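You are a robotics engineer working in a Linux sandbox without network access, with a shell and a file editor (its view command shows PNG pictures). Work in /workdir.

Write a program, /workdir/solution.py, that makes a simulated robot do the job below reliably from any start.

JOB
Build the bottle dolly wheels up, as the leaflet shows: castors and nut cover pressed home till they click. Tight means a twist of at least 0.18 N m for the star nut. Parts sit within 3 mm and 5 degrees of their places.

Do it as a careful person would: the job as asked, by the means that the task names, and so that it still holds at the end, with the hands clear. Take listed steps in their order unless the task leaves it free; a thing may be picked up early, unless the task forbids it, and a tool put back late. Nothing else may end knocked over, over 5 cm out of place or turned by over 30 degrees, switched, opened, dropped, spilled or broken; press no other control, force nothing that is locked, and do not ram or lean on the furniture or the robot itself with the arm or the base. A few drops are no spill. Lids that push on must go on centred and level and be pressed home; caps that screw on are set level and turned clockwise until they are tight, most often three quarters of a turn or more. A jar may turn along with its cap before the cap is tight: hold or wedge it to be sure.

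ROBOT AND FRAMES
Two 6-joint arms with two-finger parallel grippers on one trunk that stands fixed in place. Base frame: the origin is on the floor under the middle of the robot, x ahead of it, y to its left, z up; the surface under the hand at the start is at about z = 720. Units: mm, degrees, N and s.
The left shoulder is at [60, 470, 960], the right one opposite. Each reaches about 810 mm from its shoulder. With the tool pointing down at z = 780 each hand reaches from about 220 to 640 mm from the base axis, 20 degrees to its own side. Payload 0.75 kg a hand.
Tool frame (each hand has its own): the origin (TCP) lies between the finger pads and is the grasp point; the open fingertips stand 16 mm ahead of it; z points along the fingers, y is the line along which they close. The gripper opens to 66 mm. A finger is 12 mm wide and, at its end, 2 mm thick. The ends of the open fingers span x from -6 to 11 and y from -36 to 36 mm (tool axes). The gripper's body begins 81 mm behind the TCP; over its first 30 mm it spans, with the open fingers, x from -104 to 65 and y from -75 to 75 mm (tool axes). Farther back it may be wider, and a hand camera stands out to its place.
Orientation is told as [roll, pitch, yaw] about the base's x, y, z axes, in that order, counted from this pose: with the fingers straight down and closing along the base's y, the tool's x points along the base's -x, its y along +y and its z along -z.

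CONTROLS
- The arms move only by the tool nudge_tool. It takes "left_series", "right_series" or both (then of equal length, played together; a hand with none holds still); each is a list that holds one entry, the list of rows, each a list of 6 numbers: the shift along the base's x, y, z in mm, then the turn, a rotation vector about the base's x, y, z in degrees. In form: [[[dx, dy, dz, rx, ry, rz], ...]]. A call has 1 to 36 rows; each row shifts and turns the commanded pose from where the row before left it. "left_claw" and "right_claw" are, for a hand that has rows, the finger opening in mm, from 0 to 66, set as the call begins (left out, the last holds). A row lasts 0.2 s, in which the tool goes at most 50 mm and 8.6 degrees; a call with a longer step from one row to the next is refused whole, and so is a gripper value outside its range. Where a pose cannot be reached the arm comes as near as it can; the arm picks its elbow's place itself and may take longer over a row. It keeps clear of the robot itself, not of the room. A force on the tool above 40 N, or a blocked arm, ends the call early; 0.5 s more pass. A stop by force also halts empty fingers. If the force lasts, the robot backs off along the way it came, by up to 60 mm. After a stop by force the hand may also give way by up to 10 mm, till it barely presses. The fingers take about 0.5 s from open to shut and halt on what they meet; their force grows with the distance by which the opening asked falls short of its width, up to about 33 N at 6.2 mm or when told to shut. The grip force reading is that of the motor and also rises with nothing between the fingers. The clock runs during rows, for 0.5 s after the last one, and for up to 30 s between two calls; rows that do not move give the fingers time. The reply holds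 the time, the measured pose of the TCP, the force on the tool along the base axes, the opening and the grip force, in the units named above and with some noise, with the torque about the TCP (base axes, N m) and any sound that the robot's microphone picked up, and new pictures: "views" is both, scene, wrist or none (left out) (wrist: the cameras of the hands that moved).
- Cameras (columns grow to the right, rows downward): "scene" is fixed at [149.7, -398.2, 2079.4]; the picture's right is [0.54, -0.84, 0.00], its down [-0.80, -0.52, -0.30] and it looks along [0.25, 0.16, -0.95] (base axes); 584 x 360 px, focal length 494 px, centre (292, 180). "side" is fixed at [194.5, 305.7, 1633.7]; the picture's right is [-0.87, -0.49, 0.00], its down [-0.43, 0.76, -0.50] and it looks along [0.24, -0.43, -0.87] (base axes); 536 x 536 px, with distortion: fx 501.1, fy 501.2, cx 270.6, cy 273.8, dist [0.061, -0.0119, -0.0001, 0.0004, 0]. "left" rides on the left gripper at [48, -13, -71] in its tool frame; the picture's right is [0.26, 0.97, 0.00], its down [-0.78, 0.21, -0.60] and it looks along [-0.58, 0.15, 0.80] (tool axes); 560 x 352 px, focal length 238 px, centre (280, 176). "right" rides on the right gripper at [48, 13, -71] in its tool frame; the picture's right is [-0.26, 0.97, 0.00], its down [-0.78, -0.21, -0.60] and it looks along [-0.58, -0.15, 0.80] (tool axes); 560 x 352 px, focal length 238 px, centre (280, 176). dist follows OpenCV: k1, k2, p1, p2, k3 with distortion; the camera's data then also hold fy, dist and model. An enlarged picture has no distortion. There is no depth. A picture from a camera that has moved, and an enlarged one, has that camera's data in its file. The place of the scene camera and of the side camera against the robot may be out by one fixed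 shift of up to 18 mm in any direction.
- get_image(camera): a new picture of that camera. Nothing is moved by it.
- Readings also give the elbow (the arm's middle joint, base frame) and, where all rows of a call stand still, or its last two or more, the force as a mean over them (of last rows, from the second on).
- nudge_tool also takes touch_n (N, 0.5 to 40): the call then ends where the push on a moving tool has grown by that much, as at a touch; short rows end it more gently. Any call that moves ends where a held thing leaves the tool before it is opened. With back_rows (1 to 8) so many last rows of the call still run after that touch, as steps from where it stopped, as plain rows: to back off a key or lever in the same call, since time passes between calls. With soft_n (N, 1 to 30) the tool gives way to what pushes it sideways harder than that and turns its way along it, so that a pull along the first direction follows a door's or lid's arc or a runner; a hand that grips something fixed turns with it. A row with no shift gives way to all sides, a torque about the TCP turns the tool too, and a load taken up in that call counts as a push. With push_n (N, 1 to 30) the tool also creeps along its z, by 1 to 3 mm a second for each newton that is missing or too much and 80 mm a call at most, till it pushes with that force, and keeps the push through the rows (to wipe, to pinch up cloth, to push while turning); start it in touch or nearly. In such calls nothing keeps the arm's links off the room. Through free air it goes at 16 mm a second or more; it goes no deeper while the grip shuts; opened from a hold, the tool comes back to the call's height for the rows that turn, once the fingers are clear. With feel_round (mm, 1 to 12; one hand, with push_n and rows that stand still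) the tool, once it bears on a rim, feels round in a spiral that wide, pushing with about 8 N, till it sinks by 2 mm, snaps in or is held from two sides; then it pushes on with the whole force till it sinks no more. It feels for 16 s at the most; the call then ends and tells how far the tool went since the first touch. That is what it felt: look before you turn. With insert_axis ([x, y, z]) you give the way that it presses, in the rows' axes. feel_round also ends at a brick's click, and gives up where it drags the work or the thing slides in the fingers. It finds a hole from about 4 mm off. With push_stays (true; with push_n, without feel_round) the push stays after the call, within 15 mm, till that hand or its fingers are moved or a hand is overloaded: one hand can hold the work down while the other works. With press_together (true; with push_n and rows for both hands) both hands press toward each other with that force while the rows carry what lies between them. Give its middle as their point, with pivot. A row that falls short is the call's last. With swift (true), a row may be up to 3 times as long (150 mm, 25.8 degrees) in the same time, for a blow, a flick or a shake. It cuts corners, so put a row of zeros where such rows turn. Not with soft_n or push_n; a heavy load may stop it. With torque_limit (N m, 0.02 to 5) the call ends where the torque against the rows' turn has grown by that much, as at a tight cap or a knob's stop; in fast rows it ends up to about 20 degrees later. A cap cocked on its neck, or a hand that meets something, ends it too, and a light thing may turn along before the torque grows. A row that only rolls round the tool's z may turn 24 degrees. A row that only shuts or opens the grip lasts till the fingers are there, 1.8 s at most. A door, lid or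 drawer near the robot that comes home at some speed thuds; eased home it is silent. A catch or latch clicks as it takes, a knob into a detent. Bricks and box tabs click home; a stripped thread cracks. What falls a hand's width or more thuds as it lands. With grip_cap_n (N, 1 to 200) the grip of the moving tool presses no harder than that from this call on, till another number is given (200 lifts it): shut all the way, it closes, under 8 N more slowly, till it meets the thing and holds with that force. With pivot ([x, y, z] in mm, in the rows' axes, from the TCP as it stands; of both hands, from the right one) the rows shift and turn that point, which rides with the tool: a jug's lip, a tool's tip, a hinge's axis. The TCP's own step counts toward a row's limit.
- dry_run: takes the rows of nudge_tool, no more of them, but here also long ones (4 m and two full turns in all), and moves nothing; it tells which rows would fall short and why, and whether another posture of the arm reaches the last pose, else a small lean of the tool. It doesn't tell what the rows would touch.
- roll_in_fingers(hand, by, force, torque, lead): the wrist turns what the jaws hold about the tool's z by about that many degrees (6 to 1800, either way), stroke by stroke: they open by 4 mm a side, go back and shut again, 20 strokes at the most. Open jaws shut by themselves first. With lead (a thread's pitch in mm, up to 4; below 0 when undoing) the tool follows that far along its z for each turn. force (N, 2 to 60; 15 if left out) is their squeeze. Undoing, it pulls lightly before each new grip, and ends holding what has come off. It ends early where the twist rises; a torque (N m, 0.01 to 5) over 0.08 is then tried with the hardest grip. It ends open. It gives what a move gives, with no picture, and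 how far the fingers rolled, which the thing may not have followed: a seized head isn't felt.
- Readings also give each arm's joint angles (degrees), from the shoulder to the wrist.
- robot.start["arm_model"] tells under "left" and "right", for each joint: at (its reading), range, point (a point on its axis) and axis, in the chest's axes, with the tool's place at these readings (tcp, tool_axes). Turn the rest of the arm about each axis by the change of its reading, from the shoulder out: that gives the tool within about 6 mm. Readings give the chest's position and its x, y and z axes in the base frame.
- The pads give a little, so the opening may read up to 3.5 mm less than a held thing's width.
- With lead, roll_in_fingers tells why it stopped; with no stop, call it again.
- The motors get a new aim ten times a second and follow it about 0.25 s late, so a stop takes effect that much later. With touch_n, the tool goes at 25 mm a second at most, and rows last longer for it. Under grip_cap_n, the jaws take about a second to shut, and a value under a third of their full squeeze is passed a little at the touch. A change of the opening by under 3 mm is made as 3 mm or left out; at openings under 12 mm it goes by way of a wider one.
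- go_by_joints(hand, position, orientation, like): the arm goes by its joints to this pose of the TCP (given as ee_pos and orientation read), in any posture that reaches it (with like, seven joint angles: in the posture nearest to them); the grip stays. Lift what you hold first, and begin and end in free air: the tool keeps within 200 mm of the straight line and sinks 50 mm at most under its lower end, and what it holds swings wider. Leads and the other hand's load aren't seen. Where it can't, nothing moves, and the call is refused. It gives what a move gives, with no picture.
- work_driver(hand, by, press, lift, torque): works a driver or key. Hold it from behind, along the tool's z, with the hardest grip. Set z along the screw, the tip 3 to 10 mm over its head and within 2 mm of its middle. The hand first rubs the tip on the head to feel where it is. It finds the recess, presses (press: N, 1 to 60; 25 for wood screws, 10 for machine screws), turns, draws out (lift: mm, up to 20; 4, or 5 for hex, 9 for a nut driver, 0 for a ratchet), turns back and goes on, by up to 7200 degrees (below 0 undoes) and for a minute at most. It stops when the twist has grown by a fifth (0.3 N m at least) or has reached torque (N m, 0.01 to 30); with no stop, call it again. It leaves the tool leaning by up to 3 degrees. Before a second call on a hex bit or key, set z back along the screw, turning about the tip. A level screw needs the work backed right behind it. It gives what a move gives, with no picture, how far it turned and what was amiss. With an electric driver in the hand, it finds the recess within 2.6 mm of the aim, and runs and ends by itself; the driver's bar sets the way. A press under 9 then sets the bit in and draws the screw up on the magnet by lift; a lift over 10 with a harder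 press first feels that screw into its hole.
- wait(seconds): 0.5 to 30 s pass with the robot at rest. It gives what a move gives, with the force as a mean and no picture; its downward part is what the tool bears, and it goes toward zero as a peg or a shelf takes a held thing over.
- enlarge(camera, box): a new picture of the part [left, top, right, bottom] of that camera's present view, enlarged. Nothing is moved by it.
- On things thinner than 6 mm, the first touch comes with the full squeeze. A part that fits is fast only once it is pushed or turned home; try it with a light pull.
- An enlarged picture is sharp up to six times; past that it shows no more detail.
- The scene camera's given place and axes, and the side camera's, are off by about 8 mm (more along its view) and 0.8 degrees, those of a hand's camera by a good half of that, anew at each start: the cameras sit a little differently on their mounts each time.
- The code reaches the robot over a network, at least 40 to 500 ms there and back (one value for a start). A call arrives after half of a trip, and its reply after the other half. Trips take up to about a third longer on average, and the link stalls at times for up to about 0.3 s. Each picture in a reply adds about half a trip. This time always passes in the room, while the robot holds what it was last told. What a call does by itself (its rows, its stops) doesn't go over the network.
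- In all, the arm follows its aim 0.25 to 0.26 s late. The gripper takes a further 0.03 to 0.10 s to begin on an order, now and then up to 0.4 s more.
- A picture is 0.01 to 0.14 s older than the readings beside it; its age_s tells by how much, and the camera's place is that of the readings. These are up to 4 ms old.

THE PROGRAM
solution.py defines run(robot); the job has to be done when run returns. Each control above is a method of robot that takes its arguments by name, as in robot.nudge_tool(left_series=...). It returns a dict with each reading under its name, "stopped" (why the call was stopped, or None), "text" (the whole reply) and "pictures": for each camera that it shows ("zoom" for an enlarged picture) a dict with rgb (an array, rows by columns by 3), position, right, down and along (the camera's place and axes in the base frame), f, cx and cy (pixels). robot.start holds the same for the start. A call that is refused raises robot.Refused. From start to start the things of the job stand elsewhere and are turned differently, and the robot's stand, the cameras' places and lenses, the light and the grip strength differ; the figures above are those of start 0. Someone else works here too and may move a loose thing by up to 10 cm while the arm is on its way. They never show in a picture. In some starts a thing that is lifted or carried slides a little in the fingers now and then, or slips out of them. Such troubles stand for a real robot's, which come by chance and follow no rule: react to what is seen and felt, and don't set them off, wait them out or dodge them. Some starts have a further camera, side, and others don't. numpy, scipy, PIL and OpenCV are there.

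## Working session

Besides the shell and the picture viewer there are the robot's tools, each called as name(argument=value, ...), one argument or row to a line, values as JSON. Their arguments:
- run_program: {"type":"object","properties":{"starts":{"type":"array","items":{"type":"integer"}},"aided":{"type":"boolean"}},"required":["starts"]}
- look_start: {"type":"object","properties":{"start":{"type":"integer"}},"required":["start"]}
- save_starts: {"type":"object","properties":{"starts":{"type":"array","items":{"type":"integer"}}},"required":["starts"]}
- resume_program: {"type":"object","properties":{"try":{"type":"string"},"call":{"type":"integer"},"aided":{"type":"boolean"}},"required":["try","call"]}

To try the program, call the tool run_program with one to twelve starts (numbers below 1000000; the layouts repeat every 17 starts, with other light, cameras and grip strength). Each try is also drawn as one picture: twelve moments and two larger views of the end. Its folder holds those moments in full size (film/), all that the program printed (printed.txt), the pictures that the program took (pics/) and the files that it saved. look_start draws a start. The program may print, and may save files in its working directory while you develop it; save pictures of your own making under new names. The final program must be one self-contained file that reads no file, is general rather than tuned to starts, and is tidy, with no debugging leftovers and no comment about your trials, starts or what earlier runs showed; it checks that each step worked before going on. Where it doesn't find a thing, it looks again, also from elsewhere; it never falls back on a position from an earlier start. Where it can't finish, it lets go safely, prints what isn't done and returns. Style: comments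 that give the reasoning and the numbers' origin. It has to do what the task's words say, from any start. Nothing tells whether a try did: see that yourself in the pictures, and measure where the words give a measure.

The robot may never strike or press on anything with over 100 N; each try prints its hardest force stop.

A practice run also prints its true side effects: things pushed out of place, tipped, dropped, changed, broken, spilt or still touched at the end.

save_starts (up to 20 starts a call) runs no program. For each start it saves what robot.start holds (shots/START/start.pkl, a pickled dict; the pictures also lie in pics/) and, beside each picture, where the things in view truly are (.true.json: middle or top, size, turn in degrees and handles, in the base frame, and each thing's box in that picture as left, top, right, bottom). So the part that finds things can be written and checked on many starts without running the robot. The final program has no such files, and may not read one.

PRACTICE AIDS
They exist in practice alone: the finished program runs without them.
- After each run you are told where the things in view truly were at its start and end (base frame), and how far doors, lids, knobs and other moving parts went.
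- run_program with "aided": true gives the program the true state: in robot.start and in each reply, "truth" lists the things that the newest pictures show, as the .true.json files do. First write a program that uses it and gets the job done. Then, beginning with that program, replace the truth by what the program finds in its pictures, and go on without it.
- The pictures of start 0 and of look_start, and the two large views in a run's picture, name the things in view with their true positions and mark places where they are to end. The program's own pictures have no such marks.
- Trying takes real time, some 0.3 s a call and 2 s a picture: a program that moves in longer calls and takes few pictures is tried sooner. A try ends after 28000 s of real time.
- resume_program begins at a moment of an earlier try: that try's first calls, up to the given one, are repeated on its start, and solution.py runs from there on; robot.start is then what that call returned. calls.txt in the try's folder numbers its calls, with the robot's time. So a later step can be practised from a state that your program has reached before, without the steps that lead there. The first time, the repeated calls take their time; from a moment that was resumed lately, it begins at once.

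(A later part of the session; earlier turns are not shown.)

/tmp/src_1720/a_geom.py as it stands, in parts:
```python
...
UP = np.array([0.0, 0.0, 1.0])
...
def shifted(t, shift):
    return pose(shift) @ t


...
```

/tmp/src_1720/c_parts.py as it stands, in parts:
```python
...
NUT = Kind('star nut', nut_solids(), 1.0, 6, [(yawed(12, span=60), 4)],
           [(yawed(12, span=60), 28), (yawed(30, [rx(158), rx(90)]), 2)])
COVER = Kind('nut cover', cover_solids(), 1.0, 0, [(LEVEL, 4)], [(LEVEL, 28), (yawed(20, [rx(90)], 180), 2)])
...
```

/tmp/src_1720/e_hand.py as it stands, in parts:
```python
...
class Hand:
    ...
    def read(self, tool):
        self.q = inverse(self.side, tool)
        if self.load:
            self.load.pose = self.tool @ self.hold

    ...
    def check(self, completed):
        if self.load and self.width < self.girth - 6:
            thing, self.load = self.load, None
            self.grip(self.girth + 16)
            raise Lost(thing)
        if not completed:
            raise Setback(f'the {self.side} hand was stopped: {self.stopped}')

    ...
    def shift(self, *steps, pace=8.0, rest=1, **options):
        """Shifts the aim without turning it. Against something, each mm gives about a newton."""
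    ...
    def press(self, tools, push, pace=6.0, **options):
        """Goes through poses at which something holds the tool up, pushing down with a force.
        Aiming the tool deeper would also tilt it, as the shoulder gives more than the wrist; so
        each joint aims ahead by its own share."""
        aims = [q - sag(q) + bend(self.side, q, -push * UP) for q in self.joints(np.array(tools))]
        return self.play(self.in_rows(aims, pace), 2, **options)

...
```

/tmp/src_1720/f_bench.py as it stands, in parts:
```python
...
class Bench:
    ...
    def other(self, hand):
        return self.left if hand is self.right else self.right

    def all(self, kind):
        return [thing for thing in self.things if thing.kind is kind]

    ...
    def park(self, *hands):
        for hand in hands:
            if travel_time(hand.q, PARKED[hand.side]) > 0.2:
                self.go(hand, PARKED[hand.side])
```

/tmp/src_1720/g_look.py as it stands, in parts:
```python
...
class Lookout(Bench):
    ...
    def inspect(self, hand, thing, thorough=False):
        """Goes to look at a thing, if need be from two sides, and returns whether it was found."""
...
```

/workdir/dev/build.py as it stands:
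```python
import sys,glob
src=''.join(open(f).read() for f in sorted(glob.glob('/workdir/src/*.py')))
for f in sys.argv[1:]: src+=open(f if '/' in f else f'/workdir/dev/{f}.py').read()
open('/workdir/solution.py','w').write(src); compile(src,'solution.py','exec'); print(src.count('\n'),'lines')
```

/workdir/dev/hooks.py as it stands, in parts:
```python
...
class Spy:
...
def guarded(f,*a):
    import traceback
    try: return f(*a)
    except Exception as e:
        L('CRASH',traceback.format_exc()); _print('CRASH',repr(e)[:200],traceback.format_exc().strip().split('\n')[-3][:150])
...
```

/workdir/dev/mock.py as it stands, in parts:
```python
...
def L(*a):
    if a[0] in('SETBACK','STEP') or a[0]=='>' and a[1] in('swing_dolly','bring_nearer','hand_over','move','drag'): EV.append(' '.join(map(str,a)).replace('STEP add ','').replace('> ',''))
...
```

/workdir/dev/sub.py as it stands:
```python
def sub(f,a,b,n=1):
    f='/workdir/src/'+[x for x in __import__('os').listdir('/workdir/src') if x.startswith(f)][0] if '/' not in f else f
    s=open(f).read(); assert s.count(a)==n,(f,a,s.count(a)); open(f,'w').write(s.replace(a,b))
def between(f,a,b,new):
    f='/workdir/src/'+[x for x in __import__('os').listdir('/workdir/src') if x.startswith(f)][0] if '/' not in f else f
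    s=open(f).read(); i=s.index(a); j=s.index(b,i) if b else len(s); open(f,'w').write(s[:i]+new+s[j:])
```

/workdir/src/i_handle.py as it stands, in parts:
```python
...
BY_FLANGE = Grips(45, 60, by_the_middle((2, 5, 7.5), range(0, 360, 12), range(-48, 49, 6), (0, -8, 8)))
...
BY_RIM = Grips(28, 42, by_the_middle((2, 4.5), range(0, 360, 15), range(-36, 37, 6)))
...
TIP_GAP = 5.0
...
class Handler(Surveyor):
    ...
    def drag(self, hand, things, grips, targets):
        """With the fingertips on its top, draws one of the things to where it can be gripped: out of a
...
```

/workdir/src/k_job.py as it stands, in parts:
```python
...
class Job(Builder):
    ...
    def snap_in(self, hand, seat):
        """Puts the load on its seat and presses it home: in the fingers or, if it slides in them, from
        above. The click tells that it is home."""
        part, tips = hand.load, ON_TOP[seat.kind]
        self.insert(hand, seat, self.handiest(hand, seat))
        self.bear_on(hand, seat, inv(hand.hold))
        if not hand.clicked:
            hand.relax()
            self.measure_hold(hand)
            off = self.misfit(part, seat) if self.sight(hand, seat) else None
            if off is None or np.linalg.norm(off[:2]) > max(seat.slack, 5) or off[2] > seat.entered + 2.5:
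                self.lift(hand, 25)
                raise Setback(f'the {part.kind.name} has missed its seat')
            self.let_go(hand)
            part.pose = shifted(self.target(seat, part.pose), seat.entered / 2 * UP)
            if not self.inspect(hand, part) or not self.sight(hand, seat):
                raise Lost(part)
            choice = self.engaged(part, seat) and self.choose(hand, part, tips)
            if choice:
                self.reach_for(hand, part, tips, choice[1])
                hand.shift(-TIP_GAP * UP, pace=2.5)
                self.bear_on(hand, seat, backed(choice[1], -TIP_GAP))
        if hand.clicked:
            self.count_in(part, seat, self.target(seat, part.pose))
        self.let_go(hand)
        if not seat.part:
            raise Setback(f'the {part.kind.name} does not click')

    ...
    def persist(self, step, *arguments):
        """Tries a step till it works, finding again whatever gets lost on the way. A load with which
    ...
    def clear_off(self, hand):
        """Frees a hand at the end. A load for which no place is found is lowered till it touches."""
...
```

```bash
cd /workdir; python3 - <<'E'
exec(open('/workdir/dev/sub.py').read())
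sub('i','''        hand.shift(-TIP_GAP * UP, pace=2.5)
        tool = hand.tool
        hand.check(hand.press([shifted(tool, share * step) for share in (0, 0.5, 1)], 6, pace=3))
''','''        hand.shift(-(TIP_GAP + 3) * UP, pace=2.5)  # the joints' play swallows 3 mm or more
        tool = hand.tool
        hand.check(hand.press([shifted(tool, share * step - 3 * UP) for share in (0, 0.5, 1)], 6, pace=3))
''')
E
cat > dev/x_gen.py <<'E'

def _gen(robot):
    b=Job(robot); b.persist(b.calibrate,b.right); b.persist(b.take_stock)
    def attempt(tag,f,*a):
        try: f(*a); L('RESULT',tag,'ok')
        except Setback as e:
            L('RESULT',tag,'FAIL',e)
            for h in(b.left,b.right): b.clear_off(h)
    def dr(hand,t,grips,targets):
        b.park(b.other(hand)); b.inspect(hand,t); c=t.centre; b.drag(hand,[t],grips,targets); e=t.centre; b.inspect(hand,t); L('RESULT moved',t.kind.name,c.round(),(e-c).round(1),(t.centre-c).round(1),'tilt %.0f'%t.tilt)
    attempt('nut',dr,b.right,b.all(NUT)[0],BY_FLANGE,None)
    attempt('cover',dr,b.right,b.all(COVER)[0],BY_RIM,None)
    b.clear_off(b.right); b.clear_off(b.left)
def run(robot): guarded(_gen,Spy(robot))
E
python3 dev/build.py hooks dev/x_gen.py; cat dev/mockall.sh; cat src/k_job.py
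```

```text
2753 lines
#!/bin/bash
cd /workdir; echo ${@:-0 1 2 3 4 5 6 7 8 9 10 11 12 13 14 15 16} | tr ' ' '\n' | OMP_NUM_THREADS=1 OPENBLAS_NUM_THREADS=1 xargs -P2 -n1 python3 dev/mock.py 2>&1 | sort -n


# ---------------------------------------------------------------------------------------------
# The job, in the leaflet's order. Each step starts from whatever state it finds, so that it can
# simply be called again after a setback.
# ---------------------------------------------------------------------------------------------

PARTS = {ARM: 5, PLATE: 1, NUT: 1, COVER: 1, CASTOR: 5}
PITCH = 2.5  # of the stud's thread, as measured
TIGHT = 0.27  # N m: half as much again as the task asks, for the error of the reading


class Job(Builder):
    def __init__(self, robot):
        super().__init__(robot)
        # An arm enters between the hub's wedges, whose tops are 21.4 above the slot's floor; it may
        # hang 2.5 lower than it seems. The nut sinks by only 1.5 before its thread holds it up, so it
        # has to be well centred instead.
        self.seats = [Seat(ARM, self.hub, pose(axes=rz(72 * k)) @ pose([ARM_RADIUS, 0, 0]), 24, 16.5,
                           point=(-46.2, 0, 5.2), give=0.7) for k in range(5)]
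        self.seats += [Seat(PLATE, self.hub, pose(DECK * UP), 24, 19.8),
                       Seat(NUT, self.hub, pose((DECK + 15) * UP), 9, 10, slack=1.7)]
        self.vacated = []  # places in the tray that arms have left
        self.threaded = False  # whether the nut may be fast on the stud

    def free(self, kind):
        return [seat for seat in self.seats if seat.kind is kind and not seat.part]

    def take_stock(self):
        """Finds the castor tray with its parts, and the arm tray. The arms wait for the left hand."""
        self.search(RACK, 1, [(430, -380, 170)])
        self.search(TRAY, 1, [(430, 230, 170)])
        rack = self.all(RACK)[0]
        for kind in (PLATE, NUT, COVER):
            self.search(kind, 1, [(*rack.centre[:2], 140)])
        # Fallen castors have rolled round the block.
        self.search(CASTOR, 5, [(*place(rack.pose, (x, y, 0))[:2], 115) for x in (160, -60) for y in (110, -110)])
        self.floor = TABLE
        self.place_wall()

    def place_wall(self):
        """The leaflet stands behind the castor tray and whatever has been seen beyond it."""
        rack, = self.all(RACK)
        far = max(place(inv(rack.pose) @ t.pose, t.shape.hull)[:, 0].max() for t in [rack] + self.all(CASTOR))
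        if self.wall is None or (inv(rack.pose) @ self.wall)[0, 3] < far + 12:
            self.wall = rack.pose @ pose([far + 12, 60, 0])

    def find_again(self, thing):
        """Finds a thing that was dropped or moved. Someone else moves a thing by 10 cm at the most."""
        near = [(*thing.centre[:2], 130)]
        if thing is self.dolly:
            others = [t for t in self.things if t is not thing]
            self.things = list(others)
            try:
                self.search(thing.kind, 1, near)
                thing.pose = thing.kind.nearest_twin(self.things[-1].pose, thing.pose)
            finally:
                self.things = others + [thing]
            return
        hand = min((h for h in (self.left, self.right) if not h.load),
                   key=lambda h: np.linalg.norm(h.tool[:3, 3] - thing.centre))
        for seat in self.free(thing.kind):  # it may have fallen onto its seat
            if np.linalg.norm(self.misfit(thing, seat)[:2]) < 12:
                thing.pose = self.target(seat, thing.pose)
                thing.stray = True
                if self.inspect(hand, thing, thorough=True):
                    return
        if thing in self.things:
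            self.things.remove(thing)
        known = self.all(thing.kind)
        self.search(thing.kind, PARTS[thing.kind] - len(self.mounted(thing.kind)), near)
        for found in self.all(thing.kind):
            found.stray |= found not in known

    def site_hub(self, turn=None):
        """Moves the bare hub to the best spot, with this turn or with any."""
        hand, hub, spot = self.right, self.dolly, self.best_spot()
        if turn is None and not hand.load and np.linalg.norm(spot - hub.pose[:3, 3]) < 12:
            return
        turns = range(-60, 61, 15) if turn is None else wrap(turn, 72) + np.array([0, -72, 72])
        self.move(hand, [hub], BY_STUD, [pose(spot, rz(heading(hub.pose[:3, 0]) + t)) for t in turns])
        if not self.inspect(hand, hub):
            raise Lost(hub)

    def bearing(self, hand, seat):
        """How far round the dolly a seat is from facing a hand's shoulder."""
        centre = self.dolly.pose[:3, 3]
        return wrap(heading(self.target(seat)[:3, 3] - centre) - heading(SHOULDERS[hand.side] - centre))

    def effort(self, hand, seat, grips, frame):
        """How strained a hand is at a seat when the dolly has the pose frame: with its load, or
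        else with the best of these grips."""
        tools, costs = (inv(hand.hold)[None], 0) if hand.load else (grips.tools, grips.costs)
        turns = (0,) if seat.kind.repeats == 1 else np.arange(0, 360, 30)
        ends = frame @ seat.bearer.pose @ seat.at @ pose(axes=rz(turns))[:, None] @ tools
        # It is cramped by the leaflet on the one side and by the deck on the other. The robot takes no
        # aim that by its own reckoning comes near the deck, so a hand cannot press there.
        leaflet = ((inv(self.wall @ pose(axes=ry(WALL_LEAN))) @ ends)[..., 0, :]
                   @ np.c_[PALM.hull, [1] * len(PALM.hull)].T)
        ahead = forward(hand.side, hand.joints(ends))[..., 0, 3]
        cramped = (np.maximum(265 - ahead, 0) + 2 * np.maximum(leaflet.max(-1) + 15, 0)) / 8
        return np.min(hand.strain(ends) + hand.strain(shifted(ends, 50 * UP)) + cramped + costs)

    def swing_dolly(self, turn):
        """Slides the dolly to its best spot and turns it by up to this much. It is taken by an arm
        or, if none is in reach, by the stud, which may slip in the fingers. Returns whether a hand
        could get hold of it."""
        dolly = self.dolly
        self.park(*[hand for hand in (self.left, self.right) if hand.load])
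        by_arm = Grips(30, 44, [(arm.pose @ tool, cost) for arm in self.mounted(ARM)
                                for tool, cost in zip(BY_WAIST.tools, BY_WAIST.costs)])
        for grips, most in [(by_arm, 108), (by_arm, 72), (BY_STUD, 108), (by_arm, 36)]:
            if grips is BY_STUD and self.mounted(PLATE):
                continue
            goal = pose(self.best_spot(), rz(np.clip(turn, -most, most)) @ dolly.pose[:3, :3])
            choices = [(self.choose(hand, dolly, grips, [goal]), hand)
                       for hand in (self.left, self.right) if not hand.load]
            for _, hand in sorted((c for c in choices if c[0]), key=lambda c: c[0][0]):
                self.park(self.other(hand))
                self.grasp(hand, [dolly], grips, [goal])
                hand.load = None
                self.slide(hand, goal, 2 if grips is BY_STUD else -2)
                self.let_go(hand)
                if not self.inspect(hand, dolly):
                    raise Lost(dolly)
                return True
        return False

    def offer(self, hand, kind, grips):
        """The free seat that a hand can best fill. The dolly is moved if there is none, or if it has
        got so near to other things that an arm might come to lie on them."""
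        seats = self.free(kind)
        for seat in seats:
            if any(self.engaged(thing, seat) for thing in self.all(kind)):
                return seat
        for attempt in range(5):
            efforts = [self.effort(hand, seat, grips, self.dolly.pose) for seat in seats]
            spot, axes = self.best_spot(), self.dolly.pose[:3, :3]
            least, turn = min((abs(turn) / 150 + self.effort(hand, seat, grips, pose(spot, rz(turn) @ axes)), turn)
                              for turn in range(-180, 180, 6) for seat in seats)
            crowded = kind is ARM and self.leeway(self.dolly.pose[:3, 3]) < min(self.leeway(spot), 10) - 6
            best = seats[np.argmin(efforts + np.abs([self.bearing(hand, seat) for seat in seats]) / 1000)]
            if min(efforts) < max(1.4, least + 0.5) and (attempt or not crowded):
                return best
            if not self.mounted(ARM):
                self.site_hub(turn)
            elif not self.swing_dolly(turn) and np.isfinite(min(efforts)):
                return best  # strained, but worth a try
        raise Setback(f'no seat for the {kind.name} is in reach')

    def fetch(self, hand, seat, grips, things=None):
        """Gets a part for a seat into the fingers. One that is part way onto its seat is taken
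        where it is."""
        if not hand.load:
            self.park(self.other(hand))
            things = [t for t in self.all(seat.kind) if self.engaged(t, seat)] or things or self.all(seat.kind)
            turns = (0,) if seat.kind.repeats == 1 else range(0, 360, 30)
            self.grasp(hand, things, grips, [self.target(seat) @ pose(axes=rz(turn)) for turn in turns])
            if not self.engaged(hand.load, seat):
                self.vacated += [hand.load.pose] * (seat.kind is ARM)
                self.lift(hand)

    def bring_nearer(self, hand):
        """Moves an arm that is too far off for a proper grip to a place that another has left."""
        places = [where for where in self.vacated if self.vacant(ARM.shape, where, hand.load)]
        if not places:
            raise Setback('no arm is in reach')
        self.move(hand, self.all(ARM), ANYHOW, places[:2])

    def lay_arm(self):
        """Lays an arm on its peg, and with it turns the hub so that the next slot is in reach."""
        hand = self.left
        if hand.load and hand.grips is ANYHOW:
            self.bring_nearer(hand)
        seat = self.offer(hand, ARM, BY_SIDES)
        try:
            self.fetch(hand, seat, BY_SIDES)
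        except NoGrip:
            self.bring_nearer(hand)
            self.fetch(hand, seat, BY_SIDES)
        arm, seat = hand.load, self.offer(hand, ARM, BY_SIDES)
        self.insert(hand, seat, self.target(seat), short=1.5)
        self.lower(hand, seat)
        turns = [self.bearing(hand, other) for other in self.free(ARM) if other is not seat]
        turn = min(turns, key=abs) if turns else 0
        spot, grip = self.best_spot(), inv(self.dolly.pose) @ hand.tool
        goals = [pose(spot, rz(np.clip(turn, -rest, rest) - turn) @ self.dolly.pose[:3, :3])
                 for rest in range(36, 110, 6)]
        for goal in [goal for goal in goals if hand.strain(goal @ grip) < 1.5][:1]:
            self.slide(hand, goal)
        self.let_go(hand)
        self.confirm(hand, arm, seat)
        self.seats.append(Seat(CASTOR, seat.part, pose([SOCKET_X, 0, DECK - STEM]), STEM + 2, STEM - 4.5, 6.5))

    def lay_plate(self):
        hand = self.right
        seat = self.offer(hand, PLATE, BY_BOSS)
        if not hand.load:
            # The plate will hide the hub, which is then known only by the arms. These have shifted on
            # their pegs as the dolly was turned.
            self.park(self.left)
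            self.survey(hand)
        self.fetch(hand, seat, BY_BOSS)
        plate = hand.load
        self.insert(hand, seat, self.handiest(hand, seat))
        self.lower(hand, seat)
        self.let_go(hand)
        self.confirm(hand, plate, seat)

    def twist(self, hand, seat, span, push):
        """Turns the held nut clockwise by up to span, lets go, and returns whether it got tight. The
        hand bears down, so that friction holds the dolly. A nut that runs free reads up to 0.19 N m, the
        wrist's friction. Once it is down the torque grows by 0.03 N m a degree, and at 0.5 N m the dolly
        turns along or the nut is squeezed out of the fingers; so the last steps are small."""
        axis, tool, height = self.target(seat)[:3, 3], hand.tool, self.misfit(hand.load, seat)[2]
        angle, torques, twists = 0, [0.15], np.zeros(1)
        try:
            while angle < span:
                step = 6 if twists[-1] > 0.12 else 10 if height - PITCH * angle / 360 < 1.6 else 40
                angles = np.linspace(angle, min(angle + step, span), 2 + step // 10)
                path = [shifted(turned(tool, -a * UP, axis), -PITCH * a / 360 * UP) for a in angles]
                hand.check(hand.press(path, push + 4 * np.sum(twists[-3:] > 0.12), pace=20))
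                angle, torques = angles[-1], torques + [hand.moment[2]]
                twists = np.array(torques) - min(np.median(torques), 0.15)
                if max(twists[-2:].min(), twists[-1] - 0.08) > TIGHT:
                    return True
            return False
        finally:
            if hand.load:
                self.let_go(hand, 25)

    def screw_nut(self):
        hand, (nut,), (seat,) = self.right, self.all(NUT), self.free(NUT)
        if self.threaded:  # lifting the nut would lift the dolly, so looks have to show that it is loose
            self.survey(hand)
            if not self.inspect(hand, nut):
                raise Lost(nut)
            self.threaded = np.linalg.norm(self.misfit(nut, seat)[:2]) < 6
        if not self.threaded:
            # A nut that lay near the robot is held aslant. Its thread is only started that way.
            self.fetch(hand, self.offer(hand, NUT, UPRIGHT), BY_FLANGE)
            self.insert(hand, seat, self.handiest(hand, seat, -140))
            self.threaded = True
            self.twist(hand, seat, 60, 9)
        for stroke in range(7):  # it takes three turns, and the wrist makes nearly one at a time
            rolls = hand.joints(nut.pose @ UPRIGHT.tools)[:, 5]
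            wound_back = UPRIGHT.only(zip(UPRIGHT.tools, np.abs(rolls + 155) / 20))
            self.grasp(hand, [nut], wound_back)
            self.measure_hold(hand)
            if not self.sight(hand, seat):
                self.let_go(hand)
                raise Lost(self.dolly)
            off = self.misfit(nut, seat)
            if np.linalg.norm(off[:2]) > 6 or stroke > 1 and off[2] > 6:  # two strokes take it from 8 to 3.5
                self.threaded = False
                self.let_go(hand)
                raise Setback('the star nut has not caught the thread')
            if self.twist(hand, seat, 160 - hand.q[5], 16):
                self.confirm(hand, nut, seat)
                self.seats.append(Seat(COVER, seat.part, pose(14.5 * UP), 6.5, 4.3, slack=2.5))
                return
        raise Setback('the star nut does not get tight')

    def snap_in(self, hand, seat):
        """Puts the load on its seat and presses it home: in the fingers or, if it slides in them, from
        above. The click tells that it is home."""
        part, tips = hand.load, ON_TOP[seat.kind]
        self.insert(hand, seat, self.handiest(hand, seat))
        self.bear_on(hand, seat, inv(hand.hold))
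        if not hand.clicked:
            hand.relax()
            self.measure_hold(hand)
            off = self.misfit(part, seat) if self.sight(hand, seat) else None
            if off is None or np.linalg.norm(off[:2]) > max(seat.slack, 5) or off[2] > seat.entered + 2.5:
                self.lift(hand, 25)
                raise Setback(f'the {part.kind.name} has missed its seat')
            self.let_go(hand)
            part.pose = shifted(self.target(seat, part.pose), seat.entered / 2 * UP)
            if not self.inspect(hand, part) or not self.sight(hand, seat):
                raise Lost(part)
            choice = self.engaged(part, seat) and self.choose(hand, part, tips)
            if choice:
                self.reach_for(hand, part, tips, choice[1])
                hand.shift(-TIP_GAP * UP, pace=2.5)
                self.bear_on(hand, seat, backed(choice[1], -TIP_GAP))
        if hand.clicked:
            self.count_in(part, seat, self.target(seat, part.pose))
        self.let_go(hand)
        if not seat.part:
            raise Setback(f'the {part.kind.name} does not click')

    def fit_cover(self):
        hand = self.right
        seat = self.offer(hand, COVER, UPRIGHT)
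        self.fetch(hand, seat, BY_RIM)
        self.snap_in(hand, seat)

    def clearings(self, hand, thing):
        """Spots where a hand can get at a thing from all sides, the best first. For the left hand they
        are in the arm tray; for the right hand on the castors' block or in the other half of that tray."""
        if hand is self.left:
            tray, spots = self.all(TRAY)[0], box(range(-100, 101, 25), (-45, 0, 45), (TRAY_FLOOR,))
        else:
            tray, spots = self.all(RACK)[0], box((-50, -75, -100, 72), (-45, 0, 45), (TRAY_FLOOR,))
            spots[spots[:, 0] > 0, 2] = BLOCK_TOP
        costs, spots = np.abs(spots[:, 1]) / 5, place(tray.pose, spots)
        costs += np.abs(spots[:, 0] - 390) / 2
        for other in self.all(CASTOR):
            costs += (other is not thing) * 3 * np.maximum(95 - np.linalg.norm(spots - other.centre, axis=1), 0)
        return list(spots[np.argsort(costs)])

    def rests(self, hand, castor, grips):
        """Poses for a castor in the open. It can rest on an ear, on its back, or on its wheel and stem;
        the two nearest of these attitudes are offered. Held by its wheel it has to go on an ear, as
        its fork would else hang down."""
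        spot, rests = self.clearings(hand, castor)[0], [rx(90), rx(-90)] + [ry(-94), ry(65)] * (grips is not BY_WHEEL)
        rests.sort(key=lambda rest: -rest[2] @ castor.pose[2, :3])
        return [pose(spot - [*(axes @ castor.shape.centre)[:2], (castor.shape.hull @ axes[2]).min()], axes)
                for axes in yawed(30, rests[:2])]

    def urgency(self, castor):
        """First comes a castor that is part way into its socket. Next comes one that stands outside
        the block's holes, as it topples when the tray is jolted."""
        holes = place(self.all(RACK)[0].pose, [centre for centre, _, _ in RACK.model[1]])
        loose = castor.tilt < 30 and np.linalg.norm((holes - castor.pose[:3, 3])[:, :2], axis=1).min() > 15
        return 100 if any(self.engaged(castor, seat) for seat in self.free(CASTOR)) else 6 * loose

    def underfoot(self, castor, within=50):
        """Whether a castor has fallen so near the dolly that each is in the other's way."""
        return castor.tilt > 30 and np.linalg.norm((castor.centre - self.dolly.centre)[:2]) < DOLLY_RADIUS + within

    def next_castor(self):
        """The castor that is the least trouble, the hand that picks it up, its grips, and where it is
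        to be laid first, if anywhere. One that lies is taken by its stem and passed to the other hand;
        if its stem is hard to get at, or it has fallen by the dolly, it is first moved into the open."""
        options = []
        for hand, castor in itertools.product((self.left, self.right), self.all(CASTOR)):
            for grips, trouble in ([(BY_EARS, 0), (BY_STEM, 6)] + [(grips, 11) for grips in ROUGH]
                                   + [(grips, 20) for grips in SLIGHT if castor.blocked]):
                trouble -= self.urgency(castor)
                if trouble < min((option[0] for option in options), default=np.inf):
                    in_the_way = castor.stray and self.underfoot(castor)
                    rests = self.rests(hand, castor, grips) if grips in ROUGH + SLIGHT or in_the_way else None
                    choice = self.choose(hand, castor, grips, rests)
                    if choice:
                        options.append((choice[0] + trouble, castor, hand, grips, rests))
        if not options:
            self.unblock(min(self.all(CASTOR), key=lambda castor: castor.blocked))
            raise NoGrip('no castor can be gripped as it lies')
        return min(options, key=lambda option: option[0])[1:]

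    def unblock(self, castor):
        """Tries the next remedy for a castor that cannot be gripped. The first is a close look, as the
        scene camera may be a centimetre out; after it slight grips will do. Then the dolly's castors are
        turned out of the way, and last the castor itself is pushed aside."""
        hand, castor.blocked = self.nearer_hand(castor.centre), castor.blocked + 1
        self.park(self.other(hand))
        if not self.inspect(hand, castor):
            raise Lost(castor)
        self.place_wall()  # it may have rolled beyond the place assumed for the leaflet
        if castor.blocked > 1:
            castor.stray, swings = True, 2 * self.underfoot(castor, 120)  # the gripper is 158 wide
            if castor.blocked <= 1 + swings:
                self.swing_dolly(24)
            elif castor.blocked <= 3 + swings:  # a tray may go along, and must stay within 5 cm
                self.shove(hand, castor, [BY_STEM] + ROUGH + SLIGHT)

    def fit_castor(self):
        holder = next((hand for hand in (self.left, self.right) if hand.load), None)
        castor, hand, grips, rests = (holder.load, holder, holder.grips, None) if holder else self.next_castor()
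        if rests or grips in ROUGH + SLIGHT:
            self.move(hand, [castor], grips, rests or self.rests(hand, castor, grips))
            castor.stray, grips = False, BY_STEM
        fitter = hand if grips is BY_EARS else self.other(hand)
        seat = self.offer(fitter, CASTOR,
                          self.usable(hand, castor, grips) if grips is BY_EARS and not holder else BY_EARS)
        if grips is BY_STEM:
            self.pick_up(hand, [castor], grips)
            self.hand_over(hand, BY_EARS, self.target(seat))
        self.fetch(fitter, seat, BY_EARS, [castor])
        self.snap_in(fitter, self.offer(fitter, CASTOR, BY_EARS))

    def handiest(self, hand, seat, roll=0):
        """A seat's pose; for a round part, turned so that the wrist is nearest to a roll."""
        targets = self.target(seat) @ pose(axes=rz((0,) if seat.kind.repeats == 1 else np.arange(0, 360, 5)))
        tools = targets @ inv(hand.hold)
        return targets[np.argmin(hand.strain(tools) + np.abs(hand.joints(tools)[:, 5] - roll) / 100)]

    def persist(self, step, *arguments):
        """Tries a step till it works, finding again whatever gets lost on the way. A load with which
        it has failed twice is put down, to be taken afresh."""
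        lost, failures = [], 0
        for attempts_left in range(9, -1, -1):
            try:
                while lost:
                    self.find_again(lost[-1])
                    lost.pop()
                if failures == 2:
                    failures = 0
                    self.withdraw(self.left if self.left.load else self.right)
                return step(*arguments)
            except (Setback, self.robot.Refused) as setback:
                if not attempts_left:
                    raise
                if not isinstance(setback, Lost):
                    failures = failures + 1 if self.left.load or self.right.load else 0
                elif setback.thing not in lost:
                    lost.append(setback.thing)

    def add(self, kind, count):
        """Fits one more part of a kind, unless so many are on already."""
        steps = {ARM: self.lay_arm, PLATE: self.lay_plate, NUT: self.screw_nut, COVER: self.fit_cover,
                 CASTOR: self.fit_castor}
        if len(self.mounted(kind)) < count:
            steps[kind]()

    def work(self):
        self.persist(self.calibrate, self.right)
        self.persist(self.take_stock)
        self.persist(self.site_hub)
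        self.persist(self.calibrate, self.left)
        self.persist(self.search, ARM, 5, [(*self.all(TRAY)[0].centre[:2], 140)])
        for kind, count in PARTS.items():
            for k in range(count):
                self.persist(self.add, kind, k + 1)

    def withdraw(self, hand):
        """Leaves a load on its seat or in a tray, and takes the hand out of the way."""
        thing = hand.load
        if thing and any(self.engaged(thing, seat) for seat in self.free(thing.kind)):
            self.let_go(hand)
        elif thing:
            source = np.array([*thing.source[:2, 3], place(thing.source, thing.shape.hull)[:, 2].min()])
            spots = [source] if thing is self.dolly else self.clearings(hand, thing) + [source]
            if thing.kind is CASTOR:  # it cannot stand by itself, and needs room to topple
                spots = [spot for spot in spots if spot[2] < TABLE + BLOCK_TOP / 2][:1]
            turns = yawed(30, [rot(swing(hand.tool[:3, 2], -UP)) @ thing.pose[:3, :3]]) + [thing.source[:3, :3]]
            targets = [pose(spot - [0, 0, (thing.shape.hull @ axes[2]).min()], axes)
                       for spot in spots for axes in turns]
            self.put_down(hand, [where for where in targets if self.vacant(thing.shape, where, thing)])
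        self.park(hand)

    def clear_off(self, hand):
        """Frees a hand at the end. A load for which no place is found is lowered till it touches."""
        try:
            self.withdraw(hand)
        except (Setback, self.robot.Refused):
            if hand.load:
                hand.shift((TABLE - place(hand.load.pose, hand.load.shape.hull)[:, 2].min()) * UP, touch_n=10)
                self.let_go(hand)
            self.park(hand)


def run(robot):
    job = Job(robot)
    try:
        job.work()
    except Exception as trouble:  # whatever it was, the hands have to let go safely
        print('Cannot finish:', trouble)
    for hand in (job.left, job.right):
        try:
            job.clear_off(hand)
        except (Setback, robot.Refused) as setback:
            print(f'The {hand.side} hand stays where it is:', setback)
    missing = [f'{count - len(job.mounted(kind))} x {kind.name}' for kind, count in PARTS.items()
               if len(job.mounted(kind)) < count]
    print('Not fitted: ' + ', '.join(missing) if missing else 'The dolly is built.')
```

run_program(
  starts=[12,3,6,1,13,11],
)

```text
start 12: the program ran to its end; ended at 114 s after 68 calls; force stops 0; side effects: none; picture: runs/065_start12/film.png
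truly, at the start (base frame, mm): dolly hub middle [290.0, -71.0, 745.0], turned -131.0 degrees; dolly arm middle [229.0, 232.0, 736.0], turned -106.0 degrees; dolly arm middle [282.0, 217.0, 736.0], turned -106.0 degrees; dolly arm middle [336.0, 201.0, 736.0], turned -106.0 degrees; dolly arm middle [390.0, 185.0, 736.0], turned -106.0 degrees; dolly arm middle [444.0, 170.0, 736.0], turned -106.0 degrees; clamp plate middle [234.0, -345.0, 731.0], turned -3.0 degrees; star nut middle [195.0, -455.0, 734.0], turned -90.0 degrees; nut cover middle [271.0, -430.0, 729.0], turned -60.0 degrees; castor middle [343.0, -333.0, 755.0], turned 0.0 degrees; castor middle [477.0, -456.0, 737.0], turned 157.0 degrees; castor middle [343.0, -457.0, 755.0], turned 0.0 degrees; castor middle [451.0, -307.0, 745.0], turned -50.0 degrees; castor middle [413.0, -426.0, 755.0], turned 0.0 degrees; fifth castor wheel middle [420.0, -426.0, 778.0], turned to -0.0 degrees (shut 0.0, open 360.0); third castor wheel middle [350.0, -457.0, 778.0], turned to -0.0 degrees (shut 0.0, open 360.0)
truly, at the end (base frame, mm): dolly hub middle [290.0, -71.0, 745.0], turned -131.0 degrees; dolly arm middle [229.0, 232.0, 736.0], turned -106.0 degrees; dolly arm middle [282.0, 217.0, 736.0], turned -106.0 degrees; dolly arm middle [336.0, 201.0, 736.0], turned -106.0 degrees; dolly arm middle [390.0, 185.0, 736.0], turned -106.0 degrees; dolly arm middle [444.0, 170.0, 736.0], turned -106.0 degrees; clamp plate middle [235.0, -345.0, 731.0], turned -3.0 degrees; star nut middle [210.0, -453.0, 734.0], turned -90.0 degrees; nut cover middle [257.0, -456.0, 729.0], turned -63.0 degrees; castor middle [343.0, -333.0, 755.0], turned 0.0 degrees; castor middle [478.0, -455.0, 737.0], turned 156.0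 degrees; castor middle [343.0, -457.0, 755.0], turned -1.0 degrees; castor middle [451.0, -306.0, 745.0], turned -50.0 degrees; castor middle [413.0, -426.0, 755.0], turned 0.0 degrees; third castor wheel middle [351.0, -457.0, 778.0], turned to -13.7 degrees (shut 0.0, open 360.0); fifth castor wheel middle [421.0, -426.0, 778.0], turned to -0.0 degrees (shut 0.0, open 360.0)
truly, parts that move: fifth castor wheel turns from 0 (shut) to 360 (open) degrees: -0 at the start, -0 to -0 on the way, -0 at the end; third castor wheel turns from 0 (shut) to 360 (open) degrees: -0 at the start, -13.7 to -0 on the way, -13.7 at the end; first castor wheel turns from 0 (shut) to 360 (open) degrees: -0 at the start, -0 to -0 on the way, -0 at the end; fourth castor wheel turns from 0 (shut) to 360 (open) degrees: -5.3 at the start, -5.3 to -5.3 on the way, -5.3 at the end

start 3: the program ran to its end; ended at 143 s after 85 calls; force stops 0; side effects: none; picture: runs/065_start3/film.png
truly, at the start (base frame, mm): dolly hub middle [405.0, -58.0, 745.0], turned 77.0 degrees; dolly arm middle [285.0, 234.0, 736.0], turned -86.0 degrees; dolly arm middle [341.0, 238.0, 736.0], turned -86.0 degrees; dolly arm middle [397.0, 242.0, 736.0], turned -86.0 degrees; dolly arm middle [452.0, 247.0, 736.0], turned -86.0 degrees; dolly arm middle [508.0, 251.0, 736.0], turned -86.0 degrees; clamp plate middle [309.0, -308.0, 731.0], turned -8.0 degrees; star nut middle [295.0, -405.0, 734.0], turned -90.0 degrees; nut cover middle [365.0, -405.0, 729.0], turned -90.0 degrees; castor middle [394.0, -324.0, 738.0], turned -34.0 degrees; castor middle [593.0, -304.0, 735.0], turned 114.0 degrees; castor middle [328.0, -495.0, 734.0], turned 141.0 degrees; castor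 middle [563.0, -226.0, 736.0], turned 137.0 degrees; castor middle [541.0, -418.0, 755.0], turned 154.0 degrees; first castor wheel middle [387.0, -347.0, 738.0], turned to 0.0 degrees (shut 0.0, open 360.0); castor tray middle [405.0, -345.0, 732.0], turned -90.0 degrees
truly, at the end (base frame, mm): dolly hub middle [405.0, -58.0, 745.0], turned 77.0 degrees; dolly arm middle [285.0, 234.0, 736.0], turned -86.0 degrees; dolly arm middle [341.0, 238.0, 736.0], turned -86.0 degrees; dolly arm middle [397.0, 242.0, 736.0], turned -86.0 degrees; dolly arm middle [452.0, 247.0, 736.0], turned -86.0 degrees; dolly arm middle [508.0, 251.0, 736.0], turned -86.0 degrees; clamp plate middle [311.0, -308.0, 731.0], turned -8.0 degrees; star nut middle [305.0, -404.0, 734.0], turned -90.0 degrees; nut cover middle [378.0, -407.0, 729.0], turned -90.0 degrees; castor middle [396.0, -324.0, 738.0], turned -34.0 degrees; castor middle [593.0, -304.0, 735.0], turned 114.0 degrees; castor middle [328.0, -495.0, 734.0], turned 141.0 degrees; castor middle [564.0, -225.0, 736.0], turned 138.0 degrees; castor middle [585.0, -411.0, 735.0], turned 54.0 degrees; third castor wheel middle [308.0, -507.0, 734.0], turned to -4.2 degrees (shut 0.0, open 360.0); cabinet top panel middle [334.0, -865.0, 740.0], turned -94.0 degrees
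truly, parts that move: first castor wheel turns from 0 (shut) to 360 (open) degrees: 0 at the start, 0 to 0 on the way, 0 at the end; third castor wheel turns from 0 (shut) to 360 (open) degrees: -4.2 at the start, -4.2 to -4.2 on the way, -4.2 at the end; fourth castor wheel turns from 0 (shut) to 360 (open) degrees: 3.1 at the start, 3.1 to 3.1 on the way, 3.1 at the end; second castor wheel turns from 0 (shut) to 360 (open) degrees: 23.4 at the start, 23.4 to 23.4 on the way, 23.4 at the end

start 6: the program ran to its end; ended at 132 s after 74 calls; force stops 0; side effects: none; picture: runs/065_start6/film.png
truly, at the start (base frame, mm): dolly hub middle [393.0, -65.0, 745.0], turned 80.0 degrees; dolly arm middle [250.0, 179.0, 736.0], turned -76.0 degrees; dolly arm middle [304.0, 193.0, 736.0], turned -76.0 degrees; dolly arm middle [359.0, 207.0, 736.0], turned -76.0 degrees; dolly arm middle [413.0, 220.0, 736.0], turned -76.0 degrees; dolly arm middle [467.0, 234.0, 736.0], turned -76.0 degrees; clamp plate middle [277.0, -301.0, 731.0], turned -48.0 degrees; star nut middle [238.0, -412.0, 734.0], turned -90.0 degrees; nut cover middle [308.0, -412.0, 729.0], turned -90.0 degrees; castor middle [385.0, -290.0, 755.0], turned 0.0 degrees; castor middle [385.0, -352.0, 755.0], turned 0.0 degrees; castor middle [519.0, -270.0, 741.0], turned 50.0 degrees; castor middle [521.0, -376.0, 738.0], turned -36.0 degrees; castor middle [455.0, -383.0, 755.0], turned 0.0 degrees; second castor wheel middle [393.0, -352.0, 778.0], turned to -0.0 degrees (shut 0.0, open 360.0); first castor wheel middle [393.0, -290.0, 778.0], turned to 0.0 degrees (shut 0.0, open 360.0)
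truly, at the end (base frame, mm): dolly hub middle [393.0, -65.0, 745.0], turned 80.0 degrees; dolly arm middle [250.0, 179.0, 736.0], turned -76.0 degrees; dolly arm middle [304.0, 193.0, 736.0], turned -76.0 degrees; dolly arm middle [359.0, 207.0, 736.0], turned -76.0 degrees; dolly arm middle [413.0, 220.0, 736.0], turned -76.0 degrees; dolly arm middle [467.0, 234.0, 736.0], turned -76.0 degrees; clamp plate middle [277.0, -301.0, 731.0], turned -48.0 degrees; star nut middle [246.0, -411.0, 734.0], turned -90.0 degrees; nut cover middle [339.0, -411.0, 729.0], turned -91.0 degrees; castor middle [386.0, -290.0, 755.0], turned 0.0 degrees; castor middle [386.0, -352.0, 755.0], turned 0.0 degrees; castor middle [519.0, -270.0, 741.0], turned 49.0 degrees; castor middle [521.0, -376.0, 738.0], turned -35.0 degrees; castor middle [456.0, -383.0, 755.0], turned 0.0 degrees; cabinet top panel middle [284.0, -865.0, 740.0], turned -94.0 degrees; second castor wheel middle [393.0, -352.0, 778.0], turned to 0.0 degrees (shut 0.0, open 360.0)
truly, parts that move: second castor wheel turns from 0 (shut) to 360 (open) degrees: -0 at the start, -0 to -0 on the way, 0 at the end; first castor wheel turns from 0 (shut) to 360 (open) degrees: 0 at the start, 0 to 0 on the way, 0 at the end; third castor wheel turns from 0 (shut) to 360 (open) degrees: -18.3 at the start, -18.3 to -18.3 on the way, -18.3 at the end

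start 1: the program ran to its end; ended at 152 s after 85 calls; force stops 0; side effects: none; picture: runs/065_start1/film.png
truly, at the start (base frame, mm): dolly hub middle [400.0, -39.0, 745.0], turned 170.0 degrees; dolly arm middle [264.0, 284.0, 736.0], turned -105.0 degrees; dolly arm middle [318.0, 270.0, 736.0], turned -105.0 degrees; dolly arm middle [372.0, 255.0, 736.0], turned -105.0 degrees; dolly arm middle [426.0, 240.0, 736.0], turned -105.0 degrees; dolly arm middle [480.0, 226.0, 736.0], turned -105.0 degrees; clamp plate middle [254.0, -341.0, 731.0], turned -93.0 degrees; star nut middle [248.0, -438.0, 734.0], turned -86.0 degrees; nut cover middle [318.0, -434.0, 729.0], turned -86.0 degrees; castor middle [524.0, -253.0, 736.0], turned 48.0 degrees; castor middle [392.0, -369.0, 755.0], turned 4.0 degrees; castor middle [396.0, -431.0, 755.0], turned 4.0 degrees; castor middle [343.0, -324.0, 738.0], turned -170.0 degrees; castor middle [464.0, -395.0, 755.0], turned 4.0 degrees; fifth castor wheel middle [471.0, -395.0, 778.0], turned to -0.0 degrees (shut 0.0, open 360.0); second castor wheel middle [399.0, -368.0, 778.0], turned to -0.0 degrees (shut 0.0, open 360.0)
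truly, at the end (base frame, mm): dolly hub middle [400.0, -39.0, 745.0], turned 170.0 degrees; dolly arm middle [264.0, 284.0, 736.0], turned -105.0 degrees; dolly arm middle [318.0, 270.0, 736.0], turned -105.0 degrees; dolly arm middle [372.0, 255.0, 736.0], turned -105.0 degrees; dolly arm middle [426.0, 240.0, 736.0], turned -105.0 degrees; dolly arm middle [480.0, 226.0, 736.0], turned -105.0 degrees; clamp plate middle [257.0, -341.0, 731.0], turned -93.0 degrees; star nut middle [257.0, -437.0, 734.0], turned -86.0 degrees; nut cover middle [327.0, -432.0, 729.0], turned -86.0 degrees; castor middle [526.0, -252.0, 736.0], turned 49.0 degrees; castor middle [394.0, -368.0, 755.0], turned 4.0 degrees; castor middle [398.0, -430.0, 755.0], turned 4.0 degrees; castor middle [345.0, -323.0, 738.0], turned -170.0 degrees; castor middle [466.0, -395.0, 755.0], turned 4.0 degrees; third castor wheel middle [406.0, -430.0, 778.0], turned to 0.0 degrees (shut 0.0, open 360.0); cabinet top panel middle [284.0, -865.0, 740.0], turned -94.0 degrees
truly, parts that move: fifth castor wheel turns from 0 (shut) to 360 (open) degrees: -0 at the start, -0 to -0 on the way, -0 at the end; second castor wheel turns from 0 (shut) to 360 (open) degrees: -0 at the start, -0 to -0 on the way, 0 at the end; third castor wheel turns from 0 (shut) to 360 (open) degrees: -0 at the start, -0 to -0 on the way, 0 at the end; first castor wheel turns from 0 (shut) to 360 (open) degrees: 2.8 at the start, 2.8 to 2.8 on the way, 2.8 at the end; fourth castor wheel turns from 0 (shut) to 360 (open) degrees: 0 at the start, 0 to 0 on the way, -0 at the end

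start 13: the program ran to its end; ended at 161 s after 78 calls; force stops 0; side effects: none; picture: runs/065_start13/film.png
truly, at the start (base frame, mm): dolly hub middle [432.0, -49.0, 745.0], turned 16.0 degrees; dolly arm middle [334.0, 228.0, 736.0], turned -82.0 degrees; dolly arm middle [389.0, 236.0, 736.0], turned -82.0 degrees; dolly arm middle [445.0, 245.0, 736.0], turned -82.0 degrees; dolly arm middle [500.0, 253.0, 736.0], turned -82.0 degrees; dolly arm middle [555.0, 261.0, 736.0], turned -82.0 degrees; clamp plate middle [327.0, -296.0, 731.0], turned -96.0 degrees; star nut middle [281.0, -391.0, 734.0], turned -96.0 degrees; nut cover middle [376.0, -421.0, 729.0], turned -105.0 degrees; castor middle [441.0, -286.0, 755.0], turned -6.0 degrees; castor middle [541.0, -206.0, 734.0], turned -155.0 degrees; castor middle [428.0, -409.0, 755.0], turned -6.0 degrees; castor middle [579.0, -327.0, 734.0], turned 33.0 degrees; castor middle [625.0, -407.0, 735.0], turned 80.0 degrees; first castor wheel middle [448.0, -287.0, 778.0], turned to -0.0 degrees (shut 0.0, open 360.0); third castor wheel middle [435.0, -410.0, 778.0], turned to -0.0 degrees (shut 0.0, open 360.0)
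truly, at the end (base frame, mm): dolly hub middle [432.0, -49.0, 745.0], turned 16.0 degrees; dolly arm middle [334.0, 228.0, 736.0], turned -82.0 degrees; dolly arm middle [389.0, 236.0, 736.0], turned -82.0 degrees; dolly arm middle [445.0, 245.0, 736.0], turned -82.0 degrees; dolly arm middle [500.0, 253.0, 736.0], turned -82.0 degrees; dolly arm middle [555.0, 261.0, 736.0], turned -82.0 degrees; clamp plate middle [328.0, -295.0, 731.0], turned -96.0 degrees; star nut middle [288.0, -390.0, 734.0], turned -96.0 degrees; nut cover middle [372.0, -415.0, 729.0], turned -105.0 degrees; castor middle [442.0, -285.0, 755.0], turned -6.0 degrees; castor middle [541.0, -206.0, 734.0], turned -155.0 degrees; castor middle [429.0, -408.0, 755.0], turned -6.0 degrees; castor middle [580.0, -327.0, 734.0], turned 32.0 degrees; castor middle [625.0, -407.0, 735.0], turned 80.0 degrees; cabinet top panel middle [334.0, -865.0, 740.0], turned -94.0 degrees; third castor wheel middle [436.0, -409.0, 778.0], turned to 0.0 degrees (shut 0.0, open 360.0)
truly, parts that move: first castor wheel turns from 0 (shut) to 360 (open) degrees: -0 at the start, -0 to -0 on the way, -0 at the end; third castor wheel turns from 0 (shut) to 360 (open) degrees: -0 at the start, -0 to -0 on the way, 0 at the end; second castor wheel turns from 0 (shut) to 360 (open) degrees: 0 at the start, 0 to 0 on the way, 0 at the end

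start 11: the program ran to its end; ended at 142 s after 80 calls; force stops 0; side effects: none; picture: runs/065_start11/film.png
truly, at the start (base frame, mm): dolly hub middle [529.0, 5.0, 745.0], turned -128.0 degrees; dolly arm middle [400.0, 242.0, 736.0], turned -91.0 degrees; dolly arm middle [456.0, 241.0, 736.0], turned -91.0 degrees; dolly arm middle [512.0, 240.0, 736.0], turned -91.0 degrees; dolly arm middle [568.0, 239.0, 736.0], turned -91.0 degrees; dolly arm middle [624.0, 239.0, 736.0], turned -91.0 degrees; clamp plate middle [397.0, -300.0, 731.0], turned -90.0 degrees; star nut middle [363.0, -401.0, 734.0], turned -90.0 degrees; nut cover middle [433.0, -400.0, 729.0], turned -90.0 degrees; castor middle [509.0, -277.0, 755.0], turned 0.0 degrees; castor middle [510.0, -339.0, 755.0], turned 0.0 degrees; castor middle [510.0, -401.0, 755.0], turned 0.0 degrees; castor middle [580.0, -308.0, 755.0], turned 0.0 degrees; castor middle [638.0, -365.0, 739.0], turned 18.0 degrees; second castor wheel middle [517.0, -339.0, 778.0], turned to 0.0 degrees (shut 0.0, open 360.0); third castor wheel middle [518.0, -401.0, 778.0], turned to -0.0 degrees (shut 0.0, open 360.0)
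truly, at the end (base frame, mm): dolly hub middle [529.0, 5.0, 745.0], turned -128.0 degrees; dolly arm middle [400.0, 242.0, 736.0], turned -91.0 degrees; dolly arm middle [456.0, 241.0, 736.0], turned -91.0 degrees; dolly arm middle [512.0, 240.0, 736.0], turned -91.0 degrees; dolly arm middle [568.0, 239.0, 736.0], turned -91.0 degrees; dolly arm middle [624.0, 239.0, 736.0], turned -91.0 degrees; clamp plate middle [398.0, -300.0, 731.0], turned -90.0 degrees; star nut middle [369.0, -394.0, 734.0], turned -90.0 degrees; nut cover middle [431.0, -406.0, 729.0], turned -89.0 degrees; castor middle [510.0, -277.0, 755.0], turned 0.0 degrees; castor middle [510.0, -339.0, 755.0], turned 0.0 degrees; castor middle [511.0, -401.0, 755.0], turned 0.0 degrees; castor middle [580.0, -308.0, 755.0], turned 0.0 degrees; castor middle [638.0, -365.0, 739.0], turned 17.0 degrees; cabinet top panel middle [434.0, -865.0, 740.0], turned -94.0 degrees; third castor wheel middle [518.0, -401.0, 778.0], turned to 0.0 degrees (shut 0.0, open 360.0)
truly, parts that move: second castor wheel turns from 0 (shut) to 360 (open) degrees: 0 at the start, 0 to 0 on the way, 0 at the end; third castor wheel turns from 0 (shut) to 360 (open) degrees: -0 at the start, -0 to -0 on the way, 0 at the end; first castor wheel turns from 0 (shut) to 360 (open) degrees: 0 at the start, 0 to 0 on the way, 0 at the end; fourth castor wheel turns from 0 (shut) to 360 (open) degrees: 0 at the start, 0 to 0 on the way, 0 at the end
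```

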